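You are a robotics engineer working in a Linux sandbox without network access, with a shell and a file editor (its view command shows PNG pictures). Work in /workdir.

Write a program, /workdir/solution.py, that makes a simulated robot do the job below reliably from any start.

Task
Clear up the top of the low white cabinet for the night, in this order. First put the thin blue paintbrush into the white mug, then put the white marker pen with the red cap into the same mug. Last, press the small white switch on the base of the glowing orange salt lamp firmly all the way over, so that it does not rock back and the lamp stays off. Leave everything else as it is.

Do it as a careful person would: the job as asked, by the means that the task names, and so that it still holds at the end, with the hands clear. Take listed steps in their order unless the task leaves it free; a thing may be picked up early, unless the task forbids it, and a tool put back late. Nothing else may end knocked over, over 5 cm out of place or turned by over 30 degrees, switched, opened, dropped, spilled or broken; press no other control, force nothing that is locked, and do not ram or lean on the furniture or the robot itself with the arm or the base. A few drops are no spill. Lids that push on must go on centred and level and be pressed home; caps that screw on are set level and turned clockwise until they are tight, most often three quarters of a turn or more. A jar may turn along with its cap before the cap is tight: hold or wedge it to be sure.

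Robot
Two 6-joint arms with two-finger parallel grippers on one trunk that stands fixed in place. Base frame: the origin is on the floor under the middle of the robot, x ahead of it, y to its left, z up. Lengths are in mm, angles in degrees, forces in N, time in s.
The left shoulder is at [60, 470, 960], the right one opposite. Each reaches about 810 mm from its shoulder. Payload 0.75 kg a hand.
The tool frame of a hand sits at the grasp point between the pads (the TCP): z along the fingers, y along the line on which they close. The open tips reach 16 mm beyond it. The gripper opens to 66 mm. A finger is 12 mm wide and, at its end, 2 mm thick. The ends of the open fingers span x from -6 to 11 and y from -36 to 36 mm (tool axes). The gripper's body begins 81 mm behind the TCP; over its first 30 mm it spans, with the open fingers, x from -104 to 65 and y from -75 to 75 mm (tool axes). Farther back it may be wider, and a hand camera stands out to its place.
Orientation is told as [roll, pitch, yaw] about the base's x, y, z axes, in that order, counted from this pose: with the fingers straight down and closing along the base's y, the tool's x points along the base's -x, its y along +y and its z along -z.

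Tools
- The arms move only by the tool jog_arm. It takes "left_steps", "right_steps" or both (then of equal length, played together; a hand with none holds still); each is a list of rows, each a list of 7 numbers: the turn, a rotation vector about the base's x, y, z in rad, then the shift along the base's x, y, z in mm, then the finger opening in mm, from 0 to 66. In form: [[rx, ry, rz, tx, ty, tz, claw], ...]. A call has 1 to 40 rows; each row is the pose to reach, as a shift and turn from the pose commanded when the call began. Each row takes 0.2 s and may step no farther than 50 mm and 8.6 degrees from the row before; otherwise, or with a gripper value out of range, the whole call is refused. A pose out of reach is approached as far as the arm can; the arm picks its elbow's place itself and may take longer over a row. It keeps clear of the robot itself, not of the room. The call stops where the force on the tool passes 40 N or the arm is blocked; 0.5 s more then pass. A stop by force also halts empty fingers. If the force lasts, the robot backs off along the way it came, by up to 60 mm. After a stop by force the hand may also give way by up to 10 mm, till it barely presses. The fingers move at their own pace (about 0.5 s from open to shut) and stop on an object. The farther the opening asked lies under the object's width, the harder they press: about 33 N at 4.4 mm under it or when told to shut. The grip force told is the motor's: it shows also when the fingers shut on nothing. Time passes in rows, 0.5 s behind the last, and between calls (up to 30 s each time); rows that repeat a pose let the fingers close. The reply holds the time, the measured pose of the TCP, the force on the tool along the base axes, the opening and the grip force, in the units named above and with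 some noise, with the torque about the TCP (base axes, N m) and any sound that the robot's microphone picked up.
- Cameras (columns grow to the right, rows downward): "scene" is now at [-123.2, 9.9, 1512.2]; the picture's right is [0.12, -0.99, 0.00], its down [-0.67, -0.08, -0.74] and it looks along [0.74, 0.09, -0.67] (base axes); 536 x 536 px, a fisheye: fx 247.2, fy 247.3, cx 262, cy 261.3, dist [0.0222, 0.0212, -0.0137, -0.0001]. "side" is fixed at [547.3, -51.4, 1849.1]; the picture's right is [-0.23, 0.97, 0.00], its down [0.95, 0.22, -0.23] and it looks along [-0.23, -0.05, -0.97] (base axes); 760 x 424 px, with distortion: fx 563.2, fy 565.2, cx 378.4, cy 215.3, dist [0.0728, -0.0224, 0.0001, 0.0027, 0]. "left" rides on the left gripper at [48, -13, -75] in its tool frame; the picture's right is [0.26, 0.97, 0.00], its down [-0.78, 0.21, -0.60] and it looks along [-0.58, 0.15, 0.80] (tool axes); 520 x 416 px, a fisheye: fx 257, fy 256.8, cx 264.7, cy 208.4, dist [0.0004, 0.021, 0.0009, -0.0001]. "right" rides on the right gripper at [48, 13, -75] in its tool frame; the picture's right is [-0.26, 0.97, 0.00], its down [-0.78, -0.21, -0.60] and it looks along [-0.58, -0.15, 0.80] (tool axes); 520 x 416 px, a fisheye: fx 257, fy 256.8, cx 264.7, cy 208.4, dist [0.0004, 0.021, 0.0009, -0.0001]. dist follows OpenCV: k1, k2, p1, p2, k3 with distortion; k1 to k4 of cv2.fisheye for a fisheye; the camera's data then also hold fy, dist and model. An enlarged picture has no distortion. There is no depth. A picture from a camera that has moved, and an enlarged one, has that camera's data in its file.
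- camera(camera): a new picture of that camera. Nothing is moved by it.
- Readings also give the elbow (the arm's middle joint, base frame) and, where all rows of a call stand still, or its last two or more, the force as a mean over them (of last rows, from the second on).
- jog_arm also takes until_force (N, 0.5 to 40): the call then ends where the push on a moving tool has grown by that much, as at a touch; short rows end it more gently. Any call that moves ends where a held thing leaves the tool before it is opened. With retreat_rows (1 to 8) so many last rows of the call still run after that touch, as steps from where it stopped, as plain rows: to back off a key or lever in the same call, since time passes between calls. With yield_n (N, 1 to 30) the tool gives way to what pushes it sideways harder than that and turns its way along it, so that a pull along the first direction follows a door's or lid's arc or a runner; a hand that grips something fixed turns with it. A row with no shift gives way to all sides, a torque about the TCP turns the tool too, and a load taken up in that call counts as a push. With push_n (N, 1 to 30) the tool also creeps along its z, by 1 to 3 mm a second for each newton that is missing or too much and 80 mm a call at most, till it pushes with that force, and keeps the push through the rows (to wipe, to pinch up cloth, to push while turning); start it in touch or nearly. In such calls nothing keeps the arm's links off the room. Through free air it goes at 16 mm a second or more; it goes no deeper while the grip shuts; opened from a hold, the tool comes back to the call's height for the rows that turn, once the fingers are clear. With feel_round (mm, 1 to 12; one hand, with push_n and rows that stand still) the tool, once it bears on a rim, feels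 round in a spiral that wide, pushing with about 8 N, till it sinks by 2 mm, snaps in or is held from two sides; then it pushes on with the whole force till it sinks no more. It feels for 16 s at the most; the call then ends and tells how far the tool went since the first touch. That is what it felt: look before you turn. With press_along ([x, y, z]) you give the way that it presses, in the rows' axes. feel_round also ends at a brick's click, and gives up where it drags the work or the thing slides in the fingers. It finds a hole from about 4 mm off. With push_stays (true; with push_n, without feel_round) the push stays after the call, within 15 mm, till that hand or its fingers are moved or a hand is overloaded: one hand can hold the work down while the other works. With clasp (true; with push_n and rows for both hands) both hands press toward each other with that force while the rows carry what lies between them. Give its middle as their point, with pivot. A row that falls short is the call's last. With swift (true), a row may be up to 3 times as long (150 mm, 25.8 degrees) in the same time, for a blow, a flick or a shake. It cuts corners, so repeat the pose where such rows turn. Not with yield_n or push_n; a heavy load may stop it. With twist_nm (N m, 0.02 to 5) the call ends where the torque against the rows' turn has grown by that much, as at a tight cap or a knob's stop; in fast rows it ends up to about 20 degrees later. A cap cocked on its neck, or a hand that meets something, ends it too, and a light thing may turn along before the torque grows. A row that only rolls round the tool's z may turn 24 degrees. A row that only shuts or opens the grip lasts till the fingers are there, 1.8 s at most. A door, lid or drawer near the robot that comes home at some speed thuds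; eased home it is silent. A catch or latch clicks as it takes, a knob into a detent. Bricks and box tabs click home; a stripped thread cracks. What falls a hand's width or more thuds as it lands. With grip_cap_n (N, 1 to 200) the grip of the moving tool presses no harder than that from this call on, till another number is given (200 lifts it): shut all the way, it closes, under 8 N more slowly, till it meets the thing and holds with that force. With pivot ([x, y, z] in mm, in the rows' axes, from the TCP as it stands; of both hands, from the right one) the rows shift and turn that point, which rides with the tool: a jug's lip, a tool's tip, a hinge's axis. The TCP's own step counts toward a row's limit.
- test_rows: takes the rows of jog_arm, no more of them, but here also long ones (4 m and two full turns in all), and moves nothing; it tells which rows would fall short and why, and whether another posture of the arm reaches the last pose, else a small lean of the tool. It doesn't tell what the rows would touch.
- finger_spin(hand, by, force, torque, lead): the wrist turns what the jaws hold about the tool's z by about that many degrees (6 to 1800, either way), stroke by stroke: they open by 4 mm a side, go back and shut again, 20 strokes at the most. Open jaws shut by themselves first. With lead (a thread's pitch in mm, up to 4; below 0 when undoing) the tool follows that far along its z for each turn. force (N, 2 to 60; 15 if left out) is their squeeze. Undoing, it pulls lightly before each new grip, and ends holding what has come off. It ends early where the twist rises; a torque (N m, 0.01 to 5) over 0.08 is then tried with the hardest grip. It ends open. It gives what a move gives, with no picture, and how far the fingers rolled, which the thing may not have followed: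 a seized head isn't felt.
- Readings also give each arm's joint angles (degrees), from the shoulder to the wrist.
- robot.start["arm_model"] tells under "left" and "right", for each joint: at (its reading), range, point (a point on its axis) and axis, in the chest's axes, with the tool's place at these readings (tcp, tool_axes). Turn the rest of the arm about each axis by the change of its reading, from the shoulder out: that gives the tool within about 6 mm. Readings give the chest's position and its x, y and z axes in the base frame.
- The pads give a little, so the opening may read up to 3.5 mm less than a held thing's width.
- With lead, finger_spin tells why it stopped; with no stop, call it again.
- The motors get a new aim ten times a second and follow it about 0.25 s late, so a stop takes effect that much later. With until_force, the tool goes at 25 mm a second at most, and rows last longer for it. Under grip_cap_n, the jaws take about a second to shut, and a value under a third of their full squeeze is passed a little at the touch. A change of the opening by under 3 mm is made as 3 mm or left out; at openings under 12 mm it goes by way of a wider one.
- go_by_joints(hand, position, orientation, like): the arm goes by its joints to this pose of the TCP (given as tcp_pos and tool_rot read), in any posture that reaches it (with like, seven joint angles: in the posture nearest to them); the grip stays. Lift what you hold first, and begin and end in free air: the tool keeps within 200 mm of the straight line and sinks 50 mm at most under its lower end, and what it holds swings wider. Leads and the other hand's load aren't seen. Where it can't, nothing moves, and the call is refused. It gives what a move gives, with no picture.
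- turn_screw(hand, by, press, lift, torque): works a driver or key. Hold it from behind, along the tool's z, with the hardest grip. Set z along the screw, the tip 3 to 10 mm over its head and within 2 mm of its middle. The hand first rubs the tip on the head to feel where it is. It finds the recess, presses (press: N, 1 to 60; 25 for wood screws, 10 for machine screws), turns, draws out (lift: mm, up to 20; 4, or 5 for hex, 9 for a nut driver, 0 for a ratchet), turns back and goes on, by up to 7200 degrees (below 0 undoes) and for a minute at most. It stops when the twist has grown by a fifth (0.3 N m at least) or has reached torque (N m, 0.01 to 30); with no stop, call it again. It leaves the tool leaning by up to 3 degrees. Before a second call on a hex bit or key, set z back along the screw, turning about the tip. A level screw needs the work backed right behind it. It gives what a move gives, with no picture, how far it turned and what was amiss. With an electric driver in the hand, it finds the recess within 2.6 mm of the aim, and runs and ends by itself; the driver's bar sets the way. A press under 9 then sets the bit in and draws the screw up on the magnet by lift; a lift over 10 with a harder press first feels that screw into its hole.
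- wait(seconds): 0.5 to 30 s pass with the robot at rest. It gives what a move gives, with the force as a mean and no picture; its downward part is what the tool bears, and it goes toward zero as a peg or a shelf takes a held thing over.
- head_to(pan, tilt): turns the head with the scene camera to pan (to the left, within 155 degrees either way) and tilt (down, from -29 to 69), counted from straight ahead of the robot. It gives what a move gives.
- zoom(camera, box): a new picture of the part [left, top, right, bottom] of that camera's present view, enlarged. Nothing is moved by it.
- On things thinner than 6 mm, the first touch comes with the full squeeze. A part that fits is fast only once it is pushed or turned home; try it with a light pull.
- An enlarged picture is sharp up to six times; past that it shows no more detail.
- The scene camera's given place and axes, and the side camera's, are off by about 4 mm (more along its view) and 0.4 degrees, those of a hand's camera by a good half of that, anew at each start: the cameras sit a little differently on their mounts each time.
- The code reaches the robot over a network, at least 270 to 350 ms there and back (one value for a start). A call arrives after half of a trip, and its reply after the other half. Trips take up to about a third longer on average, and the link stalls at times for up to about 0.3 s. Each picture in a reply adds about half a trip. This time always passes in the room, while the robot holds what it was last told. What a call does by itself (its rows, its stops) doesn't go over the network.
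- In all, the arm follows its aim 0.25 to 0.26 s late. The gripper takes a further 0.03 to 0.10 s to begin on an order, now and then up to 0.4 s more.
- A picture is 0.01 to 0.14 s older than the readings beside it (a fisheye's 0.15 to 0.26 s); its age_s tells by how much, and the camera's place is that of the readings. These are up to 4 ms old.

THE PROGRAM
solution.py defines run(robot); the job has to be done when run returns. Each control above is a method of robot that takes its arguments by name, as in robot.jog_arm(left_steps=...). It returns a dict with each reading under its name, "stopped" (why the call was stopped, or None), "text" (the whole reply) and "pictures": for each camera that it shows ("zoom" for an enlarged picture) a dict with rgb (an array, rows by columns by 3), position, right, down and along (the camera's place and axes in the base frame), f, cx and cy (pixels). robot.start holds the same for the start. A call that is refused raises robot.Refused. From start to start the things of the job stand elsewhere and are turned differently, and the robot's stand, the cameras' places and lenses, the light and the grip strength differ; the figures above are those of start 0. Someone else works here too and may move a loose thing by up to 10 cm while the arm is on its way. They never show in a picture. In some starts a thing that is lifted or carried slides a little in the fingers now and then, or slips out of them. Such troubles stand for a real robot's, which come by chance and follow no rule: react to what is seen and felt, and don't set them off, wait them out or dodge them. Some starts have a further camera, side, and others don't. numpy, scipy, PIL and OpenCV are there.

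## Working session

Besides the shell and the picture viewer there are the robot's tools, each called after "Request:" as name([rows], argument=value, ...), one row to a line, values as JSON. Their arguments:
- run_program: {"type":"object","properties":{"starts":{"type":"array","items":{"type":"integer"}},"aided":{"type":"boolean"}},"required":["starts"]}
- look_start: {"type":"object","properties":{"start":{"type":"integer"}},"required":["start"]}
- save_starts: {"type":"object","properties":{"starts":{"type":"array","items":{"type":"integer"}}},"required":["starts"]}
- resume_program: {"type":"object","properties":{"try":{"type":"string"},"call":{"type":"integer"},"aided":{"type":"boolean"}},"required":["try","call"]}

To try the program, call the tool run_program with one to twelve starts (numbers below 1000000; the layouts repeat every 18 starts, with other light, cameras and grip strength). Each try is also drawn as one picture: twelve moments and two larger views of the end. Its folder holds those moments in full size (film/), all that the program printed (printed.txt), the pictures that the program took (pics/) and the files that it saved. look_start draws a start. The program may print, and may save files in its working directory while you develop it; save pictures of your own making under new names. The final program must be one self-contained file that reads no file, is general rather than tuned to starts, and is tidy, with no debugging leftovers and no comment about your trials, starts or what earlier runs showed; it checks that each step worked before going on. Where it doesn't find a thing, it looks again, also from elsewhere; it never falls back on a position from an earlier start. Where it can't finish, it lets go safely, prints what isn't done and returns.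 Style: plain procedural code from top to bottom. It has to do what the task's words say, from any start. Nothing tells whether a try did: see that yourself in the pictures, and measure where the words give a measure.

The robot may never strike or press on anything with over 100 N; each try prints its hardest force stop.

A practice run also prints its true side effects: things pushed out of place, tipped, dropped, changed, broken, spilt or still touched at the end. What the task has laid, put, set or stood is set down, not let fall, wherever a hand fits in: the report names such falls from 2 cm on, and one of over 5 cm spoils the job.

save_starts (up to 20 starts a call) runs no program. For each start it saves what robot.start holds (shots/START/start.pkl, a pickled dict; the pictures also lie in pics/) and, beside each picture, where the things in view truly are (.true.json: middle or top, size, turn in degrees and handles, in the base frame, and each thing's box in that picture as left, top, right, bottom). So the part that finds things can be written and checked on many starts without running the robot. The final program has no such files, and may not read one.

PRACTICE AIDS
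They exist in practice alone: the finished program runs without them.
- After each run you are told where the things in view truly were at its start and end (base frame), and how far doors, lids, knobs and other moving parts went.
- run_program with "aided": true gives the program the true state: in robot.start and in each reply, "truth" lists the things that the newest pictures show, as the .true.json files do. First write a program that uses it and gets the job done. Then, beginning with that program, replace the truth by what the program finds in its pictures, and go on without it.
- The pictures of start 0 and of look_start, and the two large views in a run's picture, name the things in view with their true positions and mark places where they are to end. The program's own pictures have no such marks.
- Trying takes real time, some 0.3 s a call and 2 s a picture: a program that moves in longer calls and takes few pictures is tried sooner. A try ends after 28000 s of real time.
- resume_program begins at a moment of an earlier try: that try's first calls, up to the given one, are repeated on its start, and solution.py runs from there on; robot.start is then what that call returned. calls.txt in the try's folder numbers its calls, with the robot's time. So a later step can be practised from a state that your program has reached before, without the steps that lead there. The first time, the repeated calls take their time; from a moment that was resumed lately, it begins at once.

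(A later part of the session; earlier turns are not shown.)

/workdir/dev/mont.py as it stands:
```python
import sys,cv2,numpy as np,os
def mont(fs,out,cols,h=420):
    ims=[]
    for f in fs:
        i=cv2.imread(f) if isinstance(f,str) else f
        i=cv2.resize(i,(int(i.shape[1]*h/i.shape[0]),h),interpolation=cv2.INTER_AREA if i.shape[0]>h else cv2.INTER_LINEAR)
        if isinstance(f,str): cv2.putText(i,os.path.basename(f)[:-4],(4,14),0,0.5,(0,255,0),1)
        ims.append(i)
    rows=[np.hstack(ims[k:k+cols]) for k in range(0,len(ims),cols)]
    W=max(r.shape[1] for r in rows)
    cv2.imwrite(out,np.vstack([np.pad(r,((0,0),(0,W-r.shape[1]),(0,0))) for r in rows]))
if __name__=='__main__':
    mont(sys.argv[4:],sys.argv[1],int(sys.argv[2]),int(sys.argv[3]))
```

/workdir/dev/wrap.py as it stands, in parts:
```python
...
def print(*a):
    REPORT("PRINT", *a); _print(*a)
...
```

Request:
run_program(starts=[53,54,55,56,57,58,59,60,61,62,63,69], aided=true)

```text
start 53: the program ran to its end; ended at 306 s after 197 calls; force stops 1, the hardest at 40 N; side effects: none; picture: runs/020_start53/film.png
truly, at the start (base frame, mm): art brush middle [420.0, 53.0, 745.0], turned 96.0 degrees; mug middle [457.0, -366.0, 787.0], turned 51.0 degrees; marker pen middle [521.0, -176.0, 749.0], turned -12.0 degrees; lamp switch middle [470.0, 25.0, 764.0], slid to 5.0 (shut -5.0, open 5.0); lid middle [640.0, -260.0, 950.0], turned 90.0 degrees; salt lamp middle [539.0, 20.0, 840.0], turned 90.0 degrees; water bottle middle [640.0, -260.0, 846.0], turned 90.0 degrees; spray bottle trigger middle [652.0, -398.0, 965.0], turned to -0.0 degrees (shut 0.0, open 20.0); spray bottle middle [620.0, -380.0, 875.0], turned 150.0 degrees
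truly, at the end (base frame, mm): art brush middle [468.0, -355.0, 840.0], turned 61.0 degrees; mug middle [457.0, -366.0, 787.0], turned 51.0 degrees; marker pen middle [437.0, -378.0, 814.0], turned 35.0 degrees; lamp switch middle [470.0, 15.0, 764.0], slid to -5.0 (shut -5.0, open 5.0)
truly, parts that move: lamp switch slides from -5 (shut) to 5 (open) mm: 5 at the start, -5 to 5 on the way, -5 at the end; spray bottle trigger turns from 0 (shut) to 20 (open) degrees: -0 at the start, -0 to -0 on the way, -0 at the end; left cabinet door turns from 0 (shut) to 105 (open) degrees: 0 at the start, 0 to 0 on the way, 0 at the end; right cabinet door turns from 0 (shut) to 105 (open) degrees: 0 at the start, 0 to 0 on the way, 0 at the end
Trying again: the brush has been moved.
Done: put the paintbrush into the mug.
Done: put the marker into the mug.
Done: switch the lamp off.
calls 197 pics 43 sim 304 s real 298 s

start 54: the program ran to its end; ended at 287 s after 187 calls; force stops 0; side effects: none; picture: runs/020_start54/film.png
truly, at the start (base frame, mm): art brush middle [488.0, 260.0, 745.0], turned -61.0 degrees; mug middle [460.0, -401.0, 787.0], turned -22.0 degrees; marker pen middle [454.0, -117.0, 749.0], turned 166.0 degrees; lamp switch middle [470.0, 25.0, 764.0], slid to 5.0 (shut -5.0, open 5.0); lid middle [640.0, -260.0, 950.0], turned 90.0 degrees; salt lamp middle [539.0, 20.0, 840.0], turned 90.0 degrees; water bottle middle [640.0, -260.0, 846.0], turned 90.0 degrees; spray bottle middle [620.0, -380.0, 875.0], turned 150.0 degrees
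truly, at the end (base frame, mm): art brush middle [452.0, -426.0, 840.0], turned -78.0 degrees; mug middle [460.0, -401.0, 787.0], turned -22.0 degrees; marker pen middle [431.0, -408.0, 814.0], turned 49.0 degrees; lamp switch middle [470.0, 15.0, 764.0], slid to -5.0 (shut -5.0, open 5.0)
truly, parts that move: lamp switch slides from -5 (shut) to 5 (open) mm: 5 at the start, -5 to 5 on the way, -5 at the end; left cabinet door turns from 0 (shut) to 105 (open) degrees: 0 at the start, 0 to 0 on the way, 0 at the end; right cabinet door turns from 0 (shut) to 105 (open) degrees: 0 at the start, 0 to 0 on the way, 0 at the end
Done: put the paintbrush into the mug.
Done: put the marker into the mug.
Done: switch the lamp off.
calls 187 pics 36 sim 285 s real 286 s

start 55: the program ran to its end; ended at 295 s after 188 calls; force stops 0; side effects: none; picture: runs/020_start55/film.png
truly, at the start (base frame, mm): art brush middle [468.0, 324.0, 745.0], turned -105.0 degrees; mug middle [593.0, -187.0, 787.0], turned 147.0 degrees; marker pen middle [524.0, -43.0, 749.0], turned 99.0 degrees; lamp switch middle [570.0, 25.0, 764.0], slid to 5.0 (shut -5.0, open 5.0); salt lamp middle [639.0, 20.0, 840.0], turned 90.0 degrees; lid middle [740.0, -260.0, 950.0], turned 90.0 degrees
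truly, at the end (base frame, mm): art brush middle [639.0, -209.0, 840.0], turned -20.0 degrees; mug middle [593.0, -187.0, 787.0], turned 148.0 degrees; marker pen middle [598.0, -215.0, 814.0], turned 31.0 degrees; lamp switch middle [570.0, 15.0, 764.0], slid to -5.0 (shut -5.0, open 5.0)
truly, parts that move: lamp switch slides from -5 (shut) to 5 (open) mm: 5 at the start, -5 to 5 on the way, -5 at the end; left cabinet door turns from 0 (shut) to 105 (open) degrees: 0 at the start, 0 to 0 on the way, 0 at the end; right cabinet door turns from 0 (shut) to 105 (open) degrees: 0 at the start, 0 to 0 on the way, 0 at the end
Done: put the paintbrush into the mug.
Done: put the marker into the mug.
Done: switch the lamp off.
calls 188 pics 36 sim 293 s real 302 s

start 56: the program ran to its end; ended at 406 s after 243 calls; force stops 0; side effects: none; picture: runs/020_start56/film.png
truly, at the start (base frame, mm): art brush middle [611.0, 215.0, 745.0], turned 83.0 degrees; mug middle [597.0, -214.0, 787.0], turned 74.0 degrees; marker pen middle [514.0, -98.0, 749.0], turned -10.0 degrees; lamp switch middle [570.0, 25.0, 764.0], slid to 5.0 (shut -5.0, open 5.0); salt lamp middle [639.0, 20.0, 840.0], turned 90.0 degrees; lid middle [740.0, -260.0, 950.0], turned 90.0 degrees
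truly, at the end (base frame, mm): art brush middle [625.0, -233.0, 839.0], turned -1.0 degrees; mug middle [597.0, -214.0, 787.0], turned 74.0 degrees; marker pen middle [595.0, -214.0, 814.0], turned 52.0 degrees; lamp switch middle [570.0, 15.0, 764.0], slid to -5.0 (shut -5.0, open 5.0)
truly, parts that move: lamp switch slides from -5 (shut) to 5 (open) mm: 5 at the start, -5 to 5 on the way, -5 at the end; left cabinet door turns from 0 (shut) to 105 (open) degrees: 0 at the start, 0 to 0 on the way, 0 at the end; spray bottle trigger turns from 0 (shut) to 20 (open) degrees: -0 at the start, -0 to -0 on the way, -0 at the end; right cabinet door turns from 0 (shut) to 105 (open) degrees: 0 at the start, 0 to 0 on the way, 0 at the end
Trying again: the brush has been moved.
Done: put the paintbrush into the mug.
Done: put the marker into the mug.
Done: switch the lamp off.
calls 243 pics 47 sim 403 s real 377 s

start 57: the program ran to its end; ended at 315 s after 189 calls; force stops 0; side effects: none; picture: runs/020_start57/film.png
truly, at the start (base frame, mm): art brush middle [324.0, 152.0, 745.0], turned 97.0 degrees; mug middle [344.0, -378.0, 787.0], turned -156.0 degrees; marker pen middle [381.0, -214.0, 749.0], turned 17.0 degrees; lamp switch middle [420.0, -25.0, 764.0], slid to 5.0 (shut -5.0, open 5.0); salt lamp middle [489.0, -30.0, 840.0], turned 90.0 degrees; lid middle [590.0, -310.0, 950.0], turned 90.0 degrees; salt lamp cord middle [593.0, 159.0, 755.0]; salt lamp plug middle [688.0, 210.0, 860.0], turned -90.0 degrees; water bottle middle [590.0, -310.0, 846.0], turned 90.0 degrees
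truly, at the end (base frame, mm): art brush middle [377.0, -399.0, 840.0], turned -61.0 degrees; mug middle [344.0, -378.0, 787.0], turned -156.0 degrees; marker pen middle [356.0, -394.0, 814.0], turned 63.0 degrees; lamp switch middle [420.0, -36.0, 764.0], slid to -5.0 (shut -5.0, open 5.0); spray bottle trigger middle [602.0, -448.0, 965.0], turned to -0.0 degrees (shut 0.0, open 20.0); lid middle [590.0, -310.0, 950.0], turned 90.0 degrees; spray bottle middle [570.0, -430.0, 875.0], turned 150.0 degrees
truly, parts that move: lamp switch slides from -5 (shut) to 5 (open) mm: 5 at the start, -5 to 5 on the way, -5 at the end; left cabinet door turns from 0 (shut) to 105 (open) degrees: 0 at the start, 0 to 0 on the way, 0 at the end; right cabinet door turns from 0 (shut) to 105 (open) degrees: 0 at the start, 0 to 0 on the way, 0 at the end; spray bottle trigger turns from 0 (shut) to 20 (open) degrees: -0 at the start, -0 to -0 on the way, -0 at the end
Done: put the paintbrush into the mug.
Done: put the marker into the mug.
Done: switch the lamp off.
calls 189 pics 37 sim 312 s real 312 s

start 58: the program ran to its end; ended at 323 s after 196 calls; force stops 1, the hardest at 40 N; side effects: none; picture: runs/020_start58/film.png
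truly, at the start (base frame, mm): art brush middle [484.0, 288.0, 745.0], turned 14.0 degrees; mug middle [434.0, -326.0, 787.0], turned -20.0 degrees; marker pen middle [475.0, -98.0, 749.0], turned 176.0 degrees; lamp switch middle [520.0, 25.0, 764.0], slid to 5.0 (shut -5.0, open 5.0); salt lamp middle [588.0, 20.0, 840.0], turned 90.0 degrees; salt lamp cord middle [693.0, 209.0, 755.0]; salt lamp plug middle [788.0, 260.0, 860.0], turned -90.0 degrees
truly, at the end (base frame, mm): art brush middle [425.0, -351.0, 839.0], turned -73.0 degrees; mug middle [434.0, -326.0, 787.0], turned -20.0 degrees; marker pen middle [432.0, -327.0, 811.0], turned -88.0 degrees; lamp switch middle [520.0, 15.0, 764.0], slid to -5.0 (shut -5.0, open 5.0)
truly, parts that move: lamp switch slides from -5 (shut) to 5 (open) mm: 5 at the start, -5 to 5 on the way, -5 at the end; left cabinet door turns from 0 (shut) to 105 (open) degrees: 0 at the start, 0 to 0 on the way, 0 at the end; spray bottle trigger turns from 0 (shut) to 20 (open) degrees: -0 at the start, -0 to -0 on the way, -0 at the end; right cabinet door turns from 0 (shut) to 105 (open) degrees: 0 at the start, 0 to 0 on the way, 0 at the end
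Done: put the paintbrush into the mug.
Done: put the marker into the mug.
Done: switch the lamp off.
calls 196 pics 35 sim 321 s real 302 s

start 59: the program ran to its end; ended at 556 s after 363 calls; force stops 0; side effects: none; picture: runs/020_start59/film.png
truly, at the start (base frame, mm): art brush middle [513.0, 300.0, 745.0], turned -93.0 degrees; mug middle [552.0, -398.0, 787.0], turned 129.0 degrees; marker pen middle [522.0, -222.0, 749.0], turned 108.0 degrees; lamp switch middle [570.0, 25.0, 764.0], slid to 5.0 (shut -5.0, open 5.0)
truly, at the end (base frame, mm): art brush middle [532.0, -397.0, 839.0], turned 148.0 degrees; mug middle [552.0, -398.0, 787.0], turned 129.0 degrees; marker pen middle [522.0, -222.0, 749.0], turned 108.0 degrees; lamp switch middle [570.0, 25.0, 764.0], slid to 5.0 (shut -5.0, open 5.0)
truly, parts that move: lamp switch slides from -5 (shut) to 5 (open) mm: 5 at the start, 5 to 5 on the way, 5 at the end; left cabinet door turns from 0 (shut) to 105 (open) degrees: 0 at the start, 0 to 0 on the way, 0 at the end; right cabinet door turns from 0 (shut) to 105 (open) degrees: 0 at the start, 0 to 0 on the way, 0 at the end; spray bottle trigger turns from 0 (shut) to 20 (open) degrees: -0 at the start, -0 to -0 on the way, -0 at the end
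Trying again: the brush is not to be seen.
Trying again: the brush is not to be seen.
Trying again: the brush is not to be seen.
Trying again: the brush is not to be seen.
Trying again: the brush is not to be seen.
Trying again: the brush is not to be seen.
Trying again: the brush is not to be seen.
Trying again: the brush is not to be seen.
Trying again: the brush is not to be seen.
Trying again: the brush is not to be seen.
Not done: put the paintbrush into the mug.
Not done: put the marker into the mug.
Not done: switch the lamp off.
calls 363 pics 220 sim 554 s real 574 s

start 60: the program ran to its end; ended at 365 s after 234 calls; force stops 1, the hardest at 40 N; side effects: none; picture: runs/020_start60/film.png
truly, at the start (base frame, mm): art brush middle [396.0, 272.0, 745.0], turned 71.0 degrees; mug middle [341.0, -430.0, 787.0], turned -159.0 degrees; marker pen middle [396.0, -188.0, 749.0], turned -145.0 degrees; lamp switch middle [420.0, -25.0, 764.0], slid to 5.0 (shut -5.0, open 5.0); lid middle [590.0, -310.0, 950.0], turned 90.0 degrees; salt lamp middle [489.0, -30.0, 840.0], turned 90.0 degrees; water bottle middle [590.0, -310.0, 846.0], turned 90.0 degrees; spray bottle middle [570.0, -430.0, 875.0], turned 150.0 degrees; salt lamp cord middle [593.0, 159.0, 755.0]
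truly, at the end (base frame, mm): art brush middle [362.0, -457.0, 839.0], turned -81.0 degrees; mug middle [341.0, -430.0, 787.0], turned -159.0 degrees; marker pen middle [364.0, -426.0, 813.0], turned -123.0 degrees; lamp switch middle [420.0, -36.0, 764.0], slid to -5.0 (shut -5.0, open 5.0); spray bottle trigger middle [602.0, -448.0, 965.0], turned to -0.0 degrees (shut 0.0, open 20.0); lid middle [590.0, -310.0, 950.0], turned 90.0 degrees; spray bottle middle [570.0, -430.0, 875.0], turned 150.0 degrees
truly, parts that move: lamp switch slides from -5 (shut) to 5 (open) mm: 5 at the start, -5 to 5 on the way, -5 at the end; left cabinet door turns from 0 (shut) to 105 (open) degrees: 0 at the start, 0 to 0 on the way, 0 at the end; right cabinet door turns from 0 (shut) to 105 (open) degrees: 0 at the start, 0 to 0 on the way, 0 at the end; spray bottle trigger turns from 0 (shut) to 20 (open) degrees: -0 at the start, -0 to -0 on the way, -0 at the end
Trying again: the brush has been moved.
Done: put the paintbrush into the mug.
Done: put the marker into the mug.
Done: switch the lamp off.
calls 234 pics 47 sim 362 s real 360 s

start 61: the program ran to its end; ended at 376 s after 240 calls; force stops 0; side effects: none; picture: runs/020_start61/film.png
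truly, at the start (base frame, mm): art brush middle [417.0, 309.0, 745.0], turned -119.0 degrees; mug middle [434.0, -384.0, 787.0], turned -70.0 degrees; marker pen middle [428.0, -182.0, 749.0], turned -47.0 degrees; lamp switch middle [470.0, 25.0, 764.0], slid to 5.0 (shut -5.0, open 5.0); salt lamp middle [538.0, 20.0, 840.0], turned 90.0 degrees; lid middle [640.0, -260.0, 950.0], turned 90.0 degrees
truly, at the end (base frame, mm): art brush middle [444.0, -395.0, 840.0], turned -65.0 degrees; mug middle [434.0, -384.0, 787.0], turned -69.0 degrees; marker pen middle [419.0, -362.0, 809.0], turned 100.0 degrees; lamp switch middle [470.0, 15.0, 764.0], slid to -5.0 (shut -5.0, open 5.0)
truly, parts that move: lamp switch slides from -5 (shut) to 5 (open) mm: 5 at the start, -5 to 5 on the way, -5 at the end; left cabinet door turns from 0 (shut) to 105 (open) degrees: 0 at the start, 0 to 0 on the way, 0 at the end; right cabinet door turns from 0 (shut) to 105 (open) degrees: 0 at the start, 0 to 0 on the way, 0 at the end
Trying again: the brush has been moved.
Done: put the paintbrush into the mug.
Done: put the marker into the mug.
Done: switch the lamp off.
calls 240 pics 48 sim 374 s real 365 s

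start 62: the program ran to its end; ended at 294 s after 189 calls; force stops 0; side effects: none; picture: runs/020_start62/film.png
truly, at the start (base frame, mm): art brush middle [545.0, 277.0, 745.0], turned -48.0 degrees; mug middle [609.0, -141.0, 787.0], turned 142.0 degrees; marker pen middle [476.0, -165.0, 749.0], turned 75.0 degrees; lamp switch middle [570.0, 25.0, 764.0], slid to 5.0 (shut -5.0, open 5.0); salt lamp middle [639.0, 20.0, 840.0], turned 90.0 degrees
truly, at the end (base frame, mm): art brush middle [649.0, -173.0, 840.0], turned -31.0 degrees; mug middle [609.0, -141.0, 787.0], turned 142.0 degrees; marker pen middle [623.0, -137.0, 814.0], turned 52.0 degrees; lamp switch middle [570.0, 15.0, 764.0], slid to -5.0 (shut -5.0, open 5.0)
truly, parts that move: lamp switch slides from -5 (shut) to 5 (open) mm: 5 at the start, -5 to 5 on the way, -5 at the end; left cabinet door turns from 0 (shut) to 105 (open) degrees: 0 at the start, 0 to 0 on the way, 0 at the end; right cabinet door turns from 0 (shut) to 105 (open) degrees: 0 at the start, 0 to 0 on the way, 0 at the end
Done: put the paintbrush into the mug.
Done: put the marker into the mug.
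Done: switch the lamp off.
calls 189 pics 37 sim 292 s real 283 s

start 63: the program ran to its end; ended at 333 s after 217 calls; force stops 0; side effects: none; picture: runs/020_start63/film.png
truly, at the start (base frame, mm): art brush middle [272.0, 185.0, 745.0], turned -28.0 degrees; mug middle [732.0, -167.0, 787.0], turned 106.0 degrees; marker pen middle [561.0, -1.0, 749.0], turned 39.0 degrees; lamp switch middle [456.0, 138.0, 764.0], slid to 5.0 (shut -5.0, open 5.0); salt lamp middle [508.0, 183.0, 840.0], turned 135.0 degrees; salt lamp cord middle [449.0, 390.0, 755.0]; salt lamp plug middle [479.0, 494.0, 860.0], turned -45.0 degrees
truly, at the end (base frame, mm): art brush middle [756.0, -155.0, 840.0], turned 69.0 degrees; mug middle [732.0, -167.0, 787.0], turned 106.0 degrees; marker pen middle [732.0, -191.0, 814.0], turned -30.0 degrees; lamp switch middle [463.0, 131.0, 764.0], slid to -5.0 (shut -5.0, open 5.0); salt lamp plug middle [479.0, 494.0, 860.0], turned -45.0 degrees; salt lamp cord middle [449.0, 390.0, 755.0]
truly, parts that move: lamp switch slides from -5 (shut) to 5 (open) mm: 5 at the start, -5 to 5 on the way, -5 at the end; left cabinet door turns from 0 (shut) to 105 (open) degrees: 0 at the start, 0 to 0 on the way, 0 at the end; right cabinet door turns from 0 (shut) to 105 (open) degrees: 0 at the start, 0 to 0 on the way, 0 at the end; spray bottle trigger turns from 0 (shut) to 20 (open) degrees: -0 at the start, -0 to -0 on the way, -0 at the end
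Trying again: the marker has been moved.
Done: put the paintbrush into the mug.
Done: put the marker into the mug.
Done: switch the lamp off.
calls 217 pics 42 sim 331 s real 347 s

start 69: the program ran to its end; ended at 305 s after 197 calls; force stops 0; side effects: none; picture: runs/020_start69/film.png
truly, at the start (base frame, mm): art brush middle [450.0, 109.0, 745.0], turned -82.0 degrees; mug middle [574.0, -247.0, 787.0], turned 138.0 degrees; marker pen middle [408.0, -165.0, 749.0], turned 86.0 degrees; lamp switch middle [520.0, -25.0, 764.0], slid to 5.0 (shut -5.0, open 5.0); salt lamp middle [589.0, -30.0, 840.0], turned 90.0 degrees; salt lamp cord middle [693.0, 159.0, 755.0]
truly, at the end (base frame, mm): art brush middle [609.0, -284.0, 840.0], turned -39.0 degrees; mug middle [574.0, -247.0, 787.0], turned 138.0 degrees; marker pen middle [575.0, -253.0, 808.0], turned 17.0 degrees; lamp switch middle [520.0, -36.0, 764.0], slid to -5.0 (shut -5.0, open 5.0)
truly, parts that move: lamp switch slides from -5 (shut) to 5 (open) mm: 5 at the start, -5 to 5 on the way, -5 at the end; left cabinet door turns from 0 (shut) to 105 (open) degrees: 0 at the start, 0 to 0 on the way, 0 at the end; spray bottle trigger turns from 0 (shut) to 20 (open) degrees: -0 at the start, -0 to -0 on the way, -0 at the end; right cabinet door turns from 0 (shut) to 105 (open) degrees: 0 at the start, 0 to 0 on the way, 0 at the end
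Done: put the paintbrush into the mug.
Done: put the marker into the mug.
Done: switch the lamp off.
calls 197 pics 36 sim 303 s real 298 s
```

```bash
cd /workdir && python3 dev/sum.py 020; grep -n "survey\|search\|in mug\|mug fit" runs/020_start59/log.txt | cut -c1-220 | head -40; ls runs/020_start59 | head -40
```

```text
020_start53 ['4.4', '-1.9'] 26:FORCE 52:the brush has been moved. |
020_start54 ['6.4', '-1.2'] |
020_start55 ['5.0', '-0.6'] |
020_start56 ['-0.2', '-3.6'] 53:the brush has been moved. |
020_start57 ['3.6', '4.3'] |
020_start58 ['2.3', '-3.0'] 186:FORCE |
020_start59 ['22.3'] 115:the brush is not to be seen. 142:the brush is not to be seen. 169:the brush is not to be seen. 196:the brush is not to be seen. 223:the brush is not to be seen. 250:the brush is not to be seen. 277:the brush is not to be seen. 304:the brush is not to be seen. 331:the brush is not to be seen. 358:the brush is not to be seen. | 66:pivot-12.8 68:pivot-13.07
020_start60 ['2.8', '1.2'] 38:FORCE 49:the brush has been moved. |
020_start61 ['5.2', '2.5'] 51:the brush has been moved. |
020_start62 ['1.8', '2.0'] |
020_start63 ['5.7', '2.5'] 67:TEXT jog_arm ['right hand out of reach, approached as far as the arm can: row 32 112:the marker has been moved. 137:TEXT jog_arm ['right hand out of reach, approached as far as the arm can: row 38 |
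020_start69 ['0.9', '3.7'] |
7:[9 p5 12s] mug fit 1.0
8:[9 p5 12s] survey brush lying [518.94 307.06 744.7   -0.03  -1.     0.  ] 0.93 standing [ 594.74 -420.9   840.73    0.48   -0.28    0.83] 0.11
9:[9 p5 12s] survey marker lying [ 528.88 -219.49  749.     -0.27    0.96    0.  ] 0.76 standing [ 589.82 -422.07  813.28   -0.1     0.16   -0.98] 0.29
49:[45 p11 73s] mug fit 1.0
50:[45 p11 73s] survey brush lying [484.7   23.02 744.7    0.03  -1.     0.  ] 0.95 standing [ 589.46 -433.92  840.73    0.46   -0.3     0.83] 0.11
51:[45 p11 73s] survey marker lying [ 524.59 -231.98  749.     -0.27    0.96    0.  ] 0.76 standing [ 588.34 -431.28  812.91   -0.12    0.18   -0.98] 0.29
80:[66 p14 114s] mug fit 1.0
86:[68 p15 116s] mug fit 1.0
105:[85 p16 133s] mug fit 0.95
106:[85 p16 133s] in mug 22.3 [ 561.53 -415.18  835.  ]
114:[93 p20 144s] mug fit 1.0
115:[93 p20 144s] survey brush lying None 0.0 standing [ 529.6  -398.87  836.24   -0.48    0.37    0.79] 0.12
116:[93 p20 144s] survey marker lying [ 520.67 -227.47  749.     -0.27    0.96    0.  ] 0.76 standing [ 579.54 -414.77  813.16    0.15   -0.13   -0.98] 0.29
124:[98 p24 151s] search left None [0.0, 0.0, 0.0, 0.0]
131:[103 p28 158s] search left None [0.0, 0.0, 0.0, 0.0]
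140:[109 p32 169s] search right [ 617.21 -416.1   745.05    0.07   -1.      0.01] [np.float64(0.16), np.float64(0.16), np.float64(0.18), np.float64(0.16)]
147:[114 p36 176s] search right None [0.0, 0.0, 0.0, 0.0]
156:[120 p40 184s] mug fit 1.0
157:[120 p40 184s] survey brush lying None 0.0 standing [ 529.11 -398.5   836.47   -0.48    0.37    0.8 ] 0.11
158:[120 p40 184s] survey marker lying [ 520.57 -227.46  749.     -0.27    0.96    0.  ] 0.76 standing [ 572.04 -441.76  814.11   -0.1    -0.03   -0.99] 0.29
166:[125 p44 192s] search left None [0.0, 0.0, 0.0, 0.0]
173:[130 p48 198s] search left None [0.0, 0.0, 0.0, 0.0]
182:[136 p52 210s] search right [ 586.77 -428.86  745.08    0.75   -0.66    0.01] [np.float64(0.18), np.float64(0.19), np.float64(0.15), np.float64(0.17)]
189:[141 p56 217s] search right None [0.0, 0.0, 0.0, 0.0]
198:[147 p60 226s] mug fit 1.0
199:[147 p60 226s] survey brush lying None 0.0 standing [ 529.72 -398.71  836.13   -0.49    0.37    0.79] 0.12
200:[147 p60 226s] survey marker lying [ 520.64 -227.46  749.     -0.27    0.96    0.  ] 0.77 standing [ 573.82 -438.78  812.91    0.09    0.2    -0.98] 0.29
208:[152 p64 233s] search left None [0.0, 0.0, 0.0, 0.0]
215:[157 p68 240s] search left None [0.0, 0.0, 0.0, 0.0]
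224:[163 p72 251s] search right [ 589.61 -429.59  744.83    0.78   -0.62    0.01] [np.float64(0.13), np.float64(0.17), np.float64(0.14), np.float64(0.16)]
231:[168 p76 258s] search right None [0.0, 0.0, 0.0, 0.0]
240:[174 p80 266s] mug fit 1.0
241:[174 p80 266s] survey brush lying None 0.0 standing [ 529.34 -398.77  836.41   -0.48    0.37    0.79] 0.12
242:[174 p80 266s] survey marker lying [ 520.58 -227.25  749.     -0.28    0.96    0.  ] 0.76 standing [ 571.51 -440.66  812.13    0.22    0.15   -0.96] 0.29
250:[179 p84 274s] search left None [0.0, 0.0, 0.0, 0.0]
257:[184 p88 280s] search left None [0.0, 0.0, 0.0, 0.0]
266:[190 p92 292s] search right [ 703.93 -267.86  744.71    0.03   -1.      0.  ] [np.float64(0.19), np.float64(0.17), np.float64(0.14), np.float64(0.16)]
273:[195 p96 299s] search right None [0.0, 0.0, 0.0, 0.0]
282:[201 p100 308s] mug fit 1.0
283:[201 p100 308s] survey brush lying None 0.0 standing [ 529.35 -398.93  836.36   -0.48    0.37    0.79] 0.11
calls.txt
film
film.png
log.txt
m009_survey.pkl
m009_survey.png
m045_survey.pkl
m045_survey.png
m066_held.args
m066_held.pkl
m066_held.png
m068_held.args
m068_held.pkl
m068_held.png
m085_inmug_brush.args
m085_inmug_brush.pkl
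m085_inmug_brush.png
m093_survey.pkl
m093_survey.png
m120_survey.pkl
m120_survey.png
m147_survey.pkl
m147_survey.png
m174_survey.pkl
m174_survey.png
m201_survey.pkl
m201_survey.png
m228_survey.pkl
m228_survey.png
m255_survey.pkl
m255_survey.png
m282_survey.pkl
m282_survey.png
m309_survey.pkl
m309_survey.png
m336_survey.pkl
m336_survey.png
m363_survey.pkl
m363_survey.png
pics
```

View /workdir/runs/020_start59/m093_survey.png

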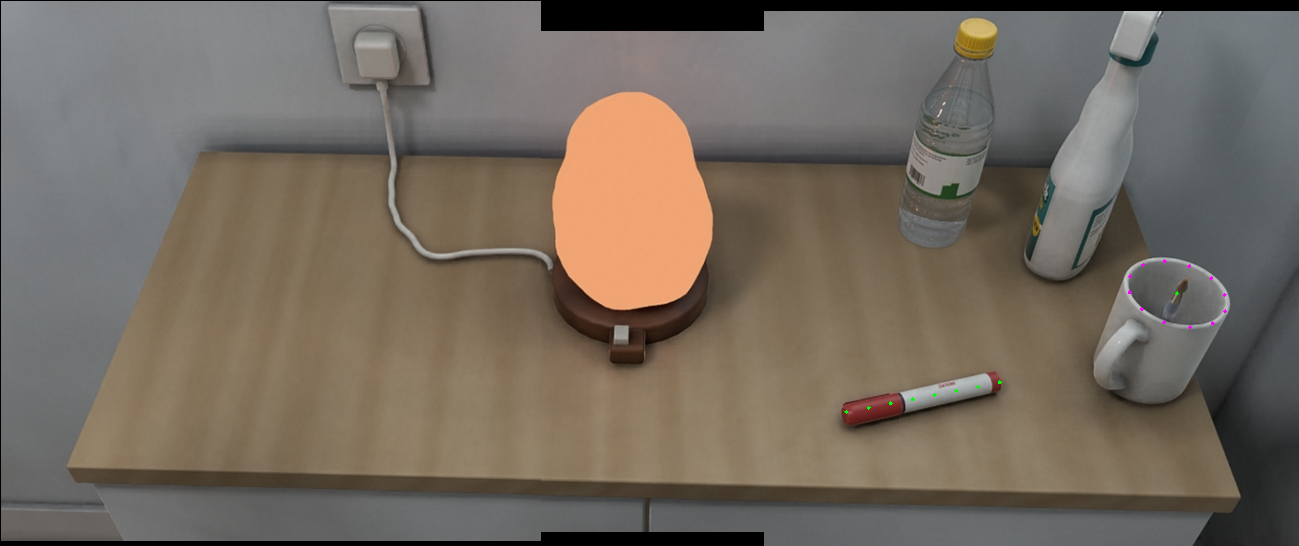

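```bash
cd /workdir && cat dev/wrap.py dev/lib.py dev/sets.py; sed -n 75,116p runs/020_start59/log.txt | cut -c1-200
```

```text
# ---- development wrapper
import time as _time, pickle as _pickle, traceback as _tb
np.set_printoptions(precision=2, suppress=True, linewidth=220)
_S = {"n": 0, "pics": 0, "clock": 0}
_log = open("log.txt", "w")
def REPORT(*a):
    _log.write("[%d p%d %.0fs] " % (_S["n"], _S["pics"], _S["clock"]) + " ".join(str(x) for x in a) + "\n"); _log.flush()
def MARK(name, pic, *sets):
    im = np.ascontiguousarray(pic["rgb"][..., ::-1])
    for pts, col in zip(sets, [(0, 255, 0), (255, 0, 255), (0, 255, 255)]):
        for u, v in project(pic, np.reshape(pts, (-1, 3))):
            if abs(u) < 5000 and abs(v) < 5000: cv2.circle(im, (int(round(u * 4)), int(round(v * 4))), 6, col, -1, shift=2)
    cv2.imwrite("m%03d_%s.png" % (_S["n"], name), im)
    _pickle.dump({k: v for k, v in pic.items() if k == "rgb" or np.ndim(v) < 2}, open("m%03d_%s.pkl" % (_S["n"], name), "wb"))
    return ""
_print = print
def print(*a):
    REPORT("PRINT", *a); _print(*a)
class _Robot:
    def __init__(self, robot):
        self._r = robot; self.start = robot.start; self.Refused = robot.Refused
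    def __getattr__(self, name):
        f = getattr(self._r, name)
        def call(**kw):
            r = f(**kw); _S["n"] += 1; _S["clock"] = r.get("clock", _S["clock"])
            _S["pics"] += len(r.get("pictures") or {})
            odd = [l for l in r["text"].split("\n") if any(w in l for w in ("reach", "sound", "heard", "thud", "click", "stopped in"))]
            if r.get("stopped"): odd.append([(r[h + "_joint angles"], r[h + "_tcp_pos"]) for h in SIDE if h + "_steps" in kw])
            if odd: REPORT("TEXT", name, odd)
            if r.get("truth") and r.get("pictures"):
                REPORT("    truth", [(t["name"], t["centre"], t.get("yaw"), t.get("now")) for t in r["truth"] if t["name"] in ("art brush", "marker pen", "mug", "lamp switch")])
            return r
        return call
_find_held = find_held
def find_held(pic, *a):
    _pickle.dump(a, open("m%03d_held.args" % _S["n"], "wb"))
    return _find_held(pic, *a)
_shows = shows_before_mug
def shows_before_mug(pic, kind, mug):
    MARK("inmug_" + kind, pic, mug + 37 * heading(np.arange(0, 360, 30)))
    _pickle.dump((kind, mug), open("m%03d_inmug_%s.args" % (_S["n"], kind), "wb"))
    return _shows(pic, kind, mug)
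_run = run
def run(robot):
    t = _time.time()
    try:
        _run(_Robot(robot))
    except Exception:
        REPORT(_tb.format_exc()); _print("CRASH", _tb.format_exc()[-600:])
    _print("calls", _S["n"], "pics", _S["pics"], "sim %.0f s real %.0f s" % (_S["clock"], _time.time() - t))
if "PROBE" not in globals():
    def PROBE(*a): return ""
import sys,pickle,time,json,glob,os; sys.path.insert(0,'/workdir/dev')
from mont import mont
LOG=[]
def REPORT(*a): LOG.append(a)
def MARK(*a): return ""
for f in sorted(glob.glob('/workdir/src/[a-x]_*.py')): exec(compile(open(f).read(),f,'exec'))
np.set_printoptions(precision=1,suppress=True,linewidth=200)
def truth(T):
    o={}
    for k,n in (('brush','art brush'),('marker','marker pen')):
        o[k]=np.append(T[n]['centre'],heading(T[n]['yaw']))
    m=T['mug']; o['mug']=(np.array(m['centre'])-19*heading(m['yaw']))*[1,1,0]+835*UP; o['myaw']=m['yaw']
    sw=T['lamp switch']; ax=unit(np.array(sw['axis'])); yaw=np.degrees(np.arctan2(ax[1],ax[0]))-90
    t=np.array(sw['centre'])-5*ax; o['tab']=np.array([t[0],t[1],yaw+180])
    c=t+66*heading(yaw)-20*ax; o['top']=np.array([c[0],c[1],yaw])
    return o
def draw(pic,pts,col=(0,255,0),im=None):
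    if im is None: im=np.ascontiguousarray(pic['rgb'][...,::-1])
    for u,v in project(pic,np.asarray(pts,float).reshape(-1,3)):
        if abs(u)<5000 and abs(v)<5000: cv2.circle(im,(int(round(u*4)),int(round(v*4))),6,col,-1,shift=2)
    return im
def rodpts(kind,r): return r[:3]+np.linspace(-.5,.5,6)[:,None]*RODS[kind]['length']*r[3:]
_risk=risk; _maximise=maximise; TERMS=[]
def explain(on=True):
    """after each maximise, re-evaluate the best with the risk terms recorded"""
    global maximise
    def m(score,g,j,rounds=20):
        global risk
        p,v=_maximise(score,g,j,rounds); out=[]
        def r(margin):
            x=_risk(margin); f=sys._getframe(1); names=[]
            line=f.f_lineno
            while f.f_code.co_name!='score': names.append(f.f_code.co_name[:-5]); f=f.f_back
            if np.max(x)>0.08: out.append('%s:%d=%.2f'%(names[-1],line,np.max(x)))
            return x
        risk=r; score(p[None]); risk=_risk
        TERMS.append((-v,p,out)); return p,v
    maximise=m if on else _maximise
def load(path):
    j=json.load(open(path[:-4]+'.json')); p={k:(np.array(v) if isinstance(v,list) else v) for k,v in j.items()}
    p['rgb']=cv2.imread(path)[...,::-1].copy(); return p
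"""datasets from run logs: surveys() and looks()"""
import re
def _vec(s): return np.array([float(x) for x in s.split()])
def _truth(l): return {n:(np.array(c),y,now) for n,c,y,now in eval(l[l.index('truth')+6:])}
def surveys(pat='01[2-9]'):
    for d in sorted(glob.glob(f'/workdir/runs/{pat}*')):
        if not os.path.exists(d+'/log.txt'): continue
        T={}
        for l in open(d+'/log.txt'):
            if '    truth' in l: T.update(_truth(l))
            m=re.match(r'\[(\d+) .*survey brush',l)
            if m and os.path.exists(f'{d}/m{int(m[1]):03d}_survey.pkl') and T:
                yield f'{d[14:]}/{m[1]}',f'{d}/m{int(m[1]):03d}_survey.pkl',dict(T)
def looks(pat='01[2-9]'):
    for d in sorted(glob.glob(f'/workdir/runs/{pat}*')):
        if not os.path.exists(d+'/log.txt'): continue
        pics=[f for f in sorted(glob.glob(d+'/pics/*.png')) if '/000_' not in f]; prior={}; T={}
        for l in open(d+'/log.txt'):
            if '    truth' in l: T.update(_truth(l))
            m=re.search(r'survey (\w+) lying \[([^\]]*)\]',l)
            if m: prior[m[1]]=_vec(m[2])
            m=re.match(r'\[(\d+) p(\d+) .*look (\w+) (?:\[([^\]]*)\]|None) (\S+)',l)
            if m and m[3] in prior and int(m[2])<=len(pics) and re.search('left|right',pics[int(m[2])-1][-12:]):
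                yield f'{d[14:]}/{m[1]}',pics[int(m[2])-1],m[3],prior[m[3]],(_vec(m[4]) if m[4] else None),float(m[5]),dict(T)
def helds(pat='018'):
    for d in sorted(glob.glob(f'/workdir/runs/{pat}*')):
        T={}
        for l in open(d+'/log.txt'):
            if '    truth' in l: T.update(_truth(l))
            m=re.match(r'\[(\d+) .*held expected',l)
            if m: yield f'{d[14:]}/{m[1]}',pickle.load(open(f'{d}/m{int(m[1]):03d}_held.pkl','rb')),pickle.load(open(f'{d}/m{int(m[1]):03d}_held.args','rb')),dict(T)
def handcams(pat='018'):
    for d in sorted(glob.glob(f'/workdir/runs/{pat}*')):
        pics=[f for f in sorted(glob.glob(d+'/pics/*.png')) if '/000_' not in f]; T={}
        for l in open(d+'/log.txt'):
            if '    truth' in l: T.update(_truth(l))
            m=re.match(r'\[(\d+) .*held expected',l)
            if m: n=int(m[1])
            m=re.match(r'\[(\d+) p(\d+) .*handcam',l)
            if m: yield f'{d[14:]}/{n}',pics[int(m[2])-1],pickle.load(open(f'{d}/m{n:03d}_held.args','rb')),dict(T)
[63 p13 104s] way [-45.39  18.34   0.04   0.81  -0.93] 0.11
[63 p13 104s] path right 0.17 worst 0.06 [-0.55 -2.7   2.04 -2.33  2.48  1.92 -6.12 -7.7   3.99 -5.03  1.77 -6.61]
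[64 p13 112s]   travel [10.84  5.96 10.97]
[65 p13 114s]   move [-1.96  1.36  1.17]
[66 p14 114s]     truth [('art brush', [593.0, -449.0, 973.0], -163.0, None), ('mug', [552.0, -398.0, 787.0], 129.0, None), ('marker pen', [522.0, -222.0, 749.0], 108.0, None), ('lamp switch', [570.0,
[66 p14 114s] mug fit 1.0
[66 p14 114s] mug moved [-1.27 -0.62  0.  ]
[66 p14 114s]     held errors [-12.8    1.43  -7.03   7.53  -0.94  -0.87  -0.07] 
[66 p14 114s] held expected [ 585.34 -439.06  974.95    0.22   -0.22    0.95] fit 0.97 tip error [ -8.62  21.35 -16.06]
[67 p14 116s]   move [-0.28 -0.35  0.46]
[68 p15 116s]     truth [('art brush', [584.0, -428.0, 956.0], -166.0, None), ('mug', [552.0, -398.0, 787.0], 129.0, None), ('marker pen', [522.0, -222.0, 749.0], 108.0, None), ('lamp switch', [570.0,
[68 p15 116s] mug fit 1.0
[68 p15 116s] mug moved [-0.54 -1.05  0.  ]
[68 p15 116s]     held errors [-13.07   1.5   -7.46   5.4   -0.74  -0.99   0.01] 
[68 p15 116s] held expected [ 576.62 -418.1   959.35    0.22   -0.22    0.95] fit 0.97 tip error [ 1.1  -0.17 -0.33]
[70 p15 118s]   feel 106.0 6.5 [-0.7  -0.91 -0.02] [2.6, 1.8, 5.5]
[71 p15 120s]   feel 98.4 7.6 [-1.55 -0.76  0.07] [2.9, 1.1, 6.3]
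[72 p15 120s]   feel 91.0 7.4 [-1.42 -0.3   0.1 ] [3.3, 2.4, 6.3]
[73 p15 122s]   feel 84.5 6.5 [-1.56 -0.37  0.1 ] [3.6, 1.3, 5.3]
[74 p15 123s]   feel 77.7 6.8 [-1.98 -0.15  0.16] [3.6, 1.8, 6.1]
[75 p15 124s]   feel 70.6 7.1 [-2.17 -0.97  0.1 ] [3.0, 1.4, 6.1]
[76 p15 125s]   feel 63.3 7.3 [-2.25 -1.    0.11] [3.1, 0.8, 6.2]
[77 p15 126s]   feel 56.5 6.8 [-2.56 -0.89  0.14] [3.2, 2.3, 5.2]
[78 p15 127s]   feel 49.4 7.0 [-2.66 -0.5   0.18] [4.0, 1.1, 5.5]
[79 p15 128s]   feel 42.4 7.1 [-3.16 -0.31  0.24] [4.0, 1.8, 5.7]
[80 p15 129s]   feel 35.9 6.5 [-3.4   0.04  0.29] [3.0, 0.7, 5.1]
[81 p15 130s]   feel 28.7 7.2 [-3.39  0.12  0.3 ] [4.4, 2.2, 4.5]
[82 p15 131s]   feel 22.5 6.2 [-3.45 -0.62  0.24] [3.1, 2.3, 5.6]
[83 p15 132s]   feel 22.3 0.1 [-2.04  0.06  0.18] [4.3, 1.2, 10.9]
[85 p16 133s]     truth [('art brush', [572.0, -420.0, 859.0], -173.0, None), ('mug', [552.0, -398.0, 787.0], 129.0, None), ('marker pen', [522.0, -222.0, 749.0], 108.0, None), ('lamp switch', [570.0,
[85 p16 133s] mug fit 0.95
[85 p16 133s] in mug 22.3 [ 561.53 -415.18  835.  ]
[87 p16 138s] path right 0.0 worst 0.02 [-0.44 -0.38 -0.1   0.5  -2.4  -0.98  0.4   0.96  1.4   0.54  3.    0.83]
[88 p16 143s]   travel [ 1.5 -0.3 13.7]
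[90 p17 144s]     truth [('art brush', [532.0, -397.0, 839.0], 148.0, None), ('mug', [552.0, -398.0, 787.0], 129.0, None), ('marker pen', [522.0, -222.0, 749.0], 108.0, None), ('lamp switch', [570.0, 
[91 p18 144s]     truth [('art brush', [532.0, -397.0, 839.0], 148.0, None), ('mug', [552.0, -398.0, 787.0], 129.0, None), ('marker pen', [522.0, -222.0, 749.0], 108.0, None), ('lamp switch', [570.0, 
[92 p19 144s]     truth [('art brush', [532.0, -397.0, 839.0], 148.0, None), ('mug', [552.0, -398.0, 787.0], 129.0, None), ('marker pen', [522.0, -222.0, 749.0], 108.0, None), ('lamp switch', [570.0, 
[93 p20 144s]     truth [('art brush', [532.0, -397.0, 839.0], 148.0, None), ('mug', [552.0, -398.0, 787.0], 129.0, None), ('marker pen', [522.0, -222.0, 749.0], 108.0, None), ('lamp switch', [570.0, 
[93 p20 144s] switch [568.46  17.72 179.98   0.    -4.93] 0.94
[93 p20 144s] mug fit 1.0
[93 p20 144s] survey brush lying None 0.0 standing [ 529.6  -398.87  836.24   -0.48    0.37    0.79] 0.12
[93 p20 144s] survey marker lying [ 520.67 -227.47  749.     -0.27    0.96    0.  ] 0.76 standing [ 579.54 -414.77  813.16    0.15   -0.13   -0.98] 0.29
```

```bash
cd /workdir && cat > dev/t20.py <<'E'
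import re,glob,numpy as np
rows=[]
for d in sorted(glob.glob('/workdir/runs/019*')+glob.glob('/workdir/runs/020*')):
    T={}
    for l in open(d+'/log.txt'):
        if '    truth' in l: T.update({n:(np.array(c),y) for n,c,y,now in eval(l[l.index('truth')+6:])})
        m=re.match(r'\[(\d+) .*survey (\w+) lying (?:\[[^\]]*\]|None) (\S+) standing \[[^\]]*\] (\S+)',l)
        if m:
            n={'brush':'art brush','marker':'marker pen'}[m[2]]
            if n in T: rows.append((m[2],T[n][0][2]>790,float(m[3]),float(m[4]),d[14:]+'/'+m[1]))
for k in ('brush','marker'):
    for s in (False,True):
        r=[x for x in rows if x[0]==k and x[1]==s]
        print(k,'standing' if s else 'lying',len(r))
        print('  lying fit   ',np.percentile([x[2] for x in r],[0,5,25,50,75,95,100]).round(2))
        print('  standing fit',np.percentile([x[3] for x in r],[0,5,25,50,75,95,100]).round(2))
        print('  ',sorted([(x[3],x[2],x[4]) for x in r if '59' not in x[4]],reverse=not s)[:5])
E
python3 dev/t20.py; ls runs/020_start59/pics | sed -n 18,42p; sed -n 86,112p runs/020_start59/calls.txt | cut -c1-150
```

```text
brush lying 59
  lying fit    [0.5  0.83 0.88 0.92 0.94 0.97 0.99]
  standing fit [0.08 0.1  0.11 0.12 0.14 0.15 0.17]
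   [(0.17, 0.9, '019_start43/20'), (0.16, 0.94, '019_start43/64'), (0.16, 0.91, '019_start43/9'), (0.15, 0.97, '020_start57/9'), (0.15, 0.95, '020_start61/57')]
brush standing 86
  lying fit    [0.   0.   0.19 0.29 0.41 0.47 0.51]
  standing fit [0.11 0.11 0.56 0.68 0.71 0.71 0.79]
   [(0.4, 0.19, '019_start47/190'), (0.46, 0.19, '019_start49/116'), (0.46, 0.19, '019_start49/145'), (0.48, 0.16, '019_start52/157'), (0.5, 0.0, '019_start45/270')]
marker lying 99
  lying fit    [0.66 0.68 0.76 0.8  0.83 0.86 0.93]
  standing fit [0.29 0.29 0.29 0.29 0.29 0.29 0.29]
   [(0.29, 0.93, '019_start46/226'), (0.29, 0.87, '020_start69/106'), (0.29, 0.87, '020_start62/9'), (0.29, 0.86, '020_start57/45'), (0.29, 0.86, '020_start55/46')]
marker standing 46
  lying fit    [0.   0.   0.16 0.24 0.28 0.48 0.48]
  standing fit [0.42 0.42 0.44 0.53 0.57 0.63 0.65]
   [(0.42, 0.0, '019_start50/186'), (0.42, 0.21, '019_start48/165'), (0.42, 0.21, '019_start48/199'), (0.42, 0.24, '020_start56/209'), (0.42, 0.25, '019_start44/152')]
010_zoom.png
015_left.json
015_left.png
017_left.json
017_left.png
052_scene.json
052_scene.png
053_zoom.json
053_zoom.png
054_zoom.json
054_zoom.png
055_zoom.json
055_zoom.png
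060_right.json
060_right.png
062_right.json
062_right.png
082_zoom.json
082_zoom.png
084_zoom.json
084_zoom.png
104_zoom.json
104_zoom.png
110_scene.json
110_scene.png
86 135.4 s jog_arm
87 137.7 s jog_arm
88 142.9 s jog_arm
89 144.2 s head_to
90 144.5 s camera
91 145.1 s zoom
92 145.6 s zoom
93 146.1 s zoom
94 151.1 s jog_arm
95 151.5 s zoom
96 152.0 s zoom
97 152.5 s zoom
98 153.0 s zoom
99 157.7 s jog_arm
100 158.0 s zoom
101 158.5 s zoom
102 159.0 s zoom
103 159.5 s zoom
104 164.8 s jog_arm
105 168.7 s jog_arm
106 169.0 s zoom
107 169.8 s zoom
108 170.4 s zoom
109 171.2 s zoom
110 176.0 s jog_arm
111 176.3 s zoom
112 176.8 s zoom
```

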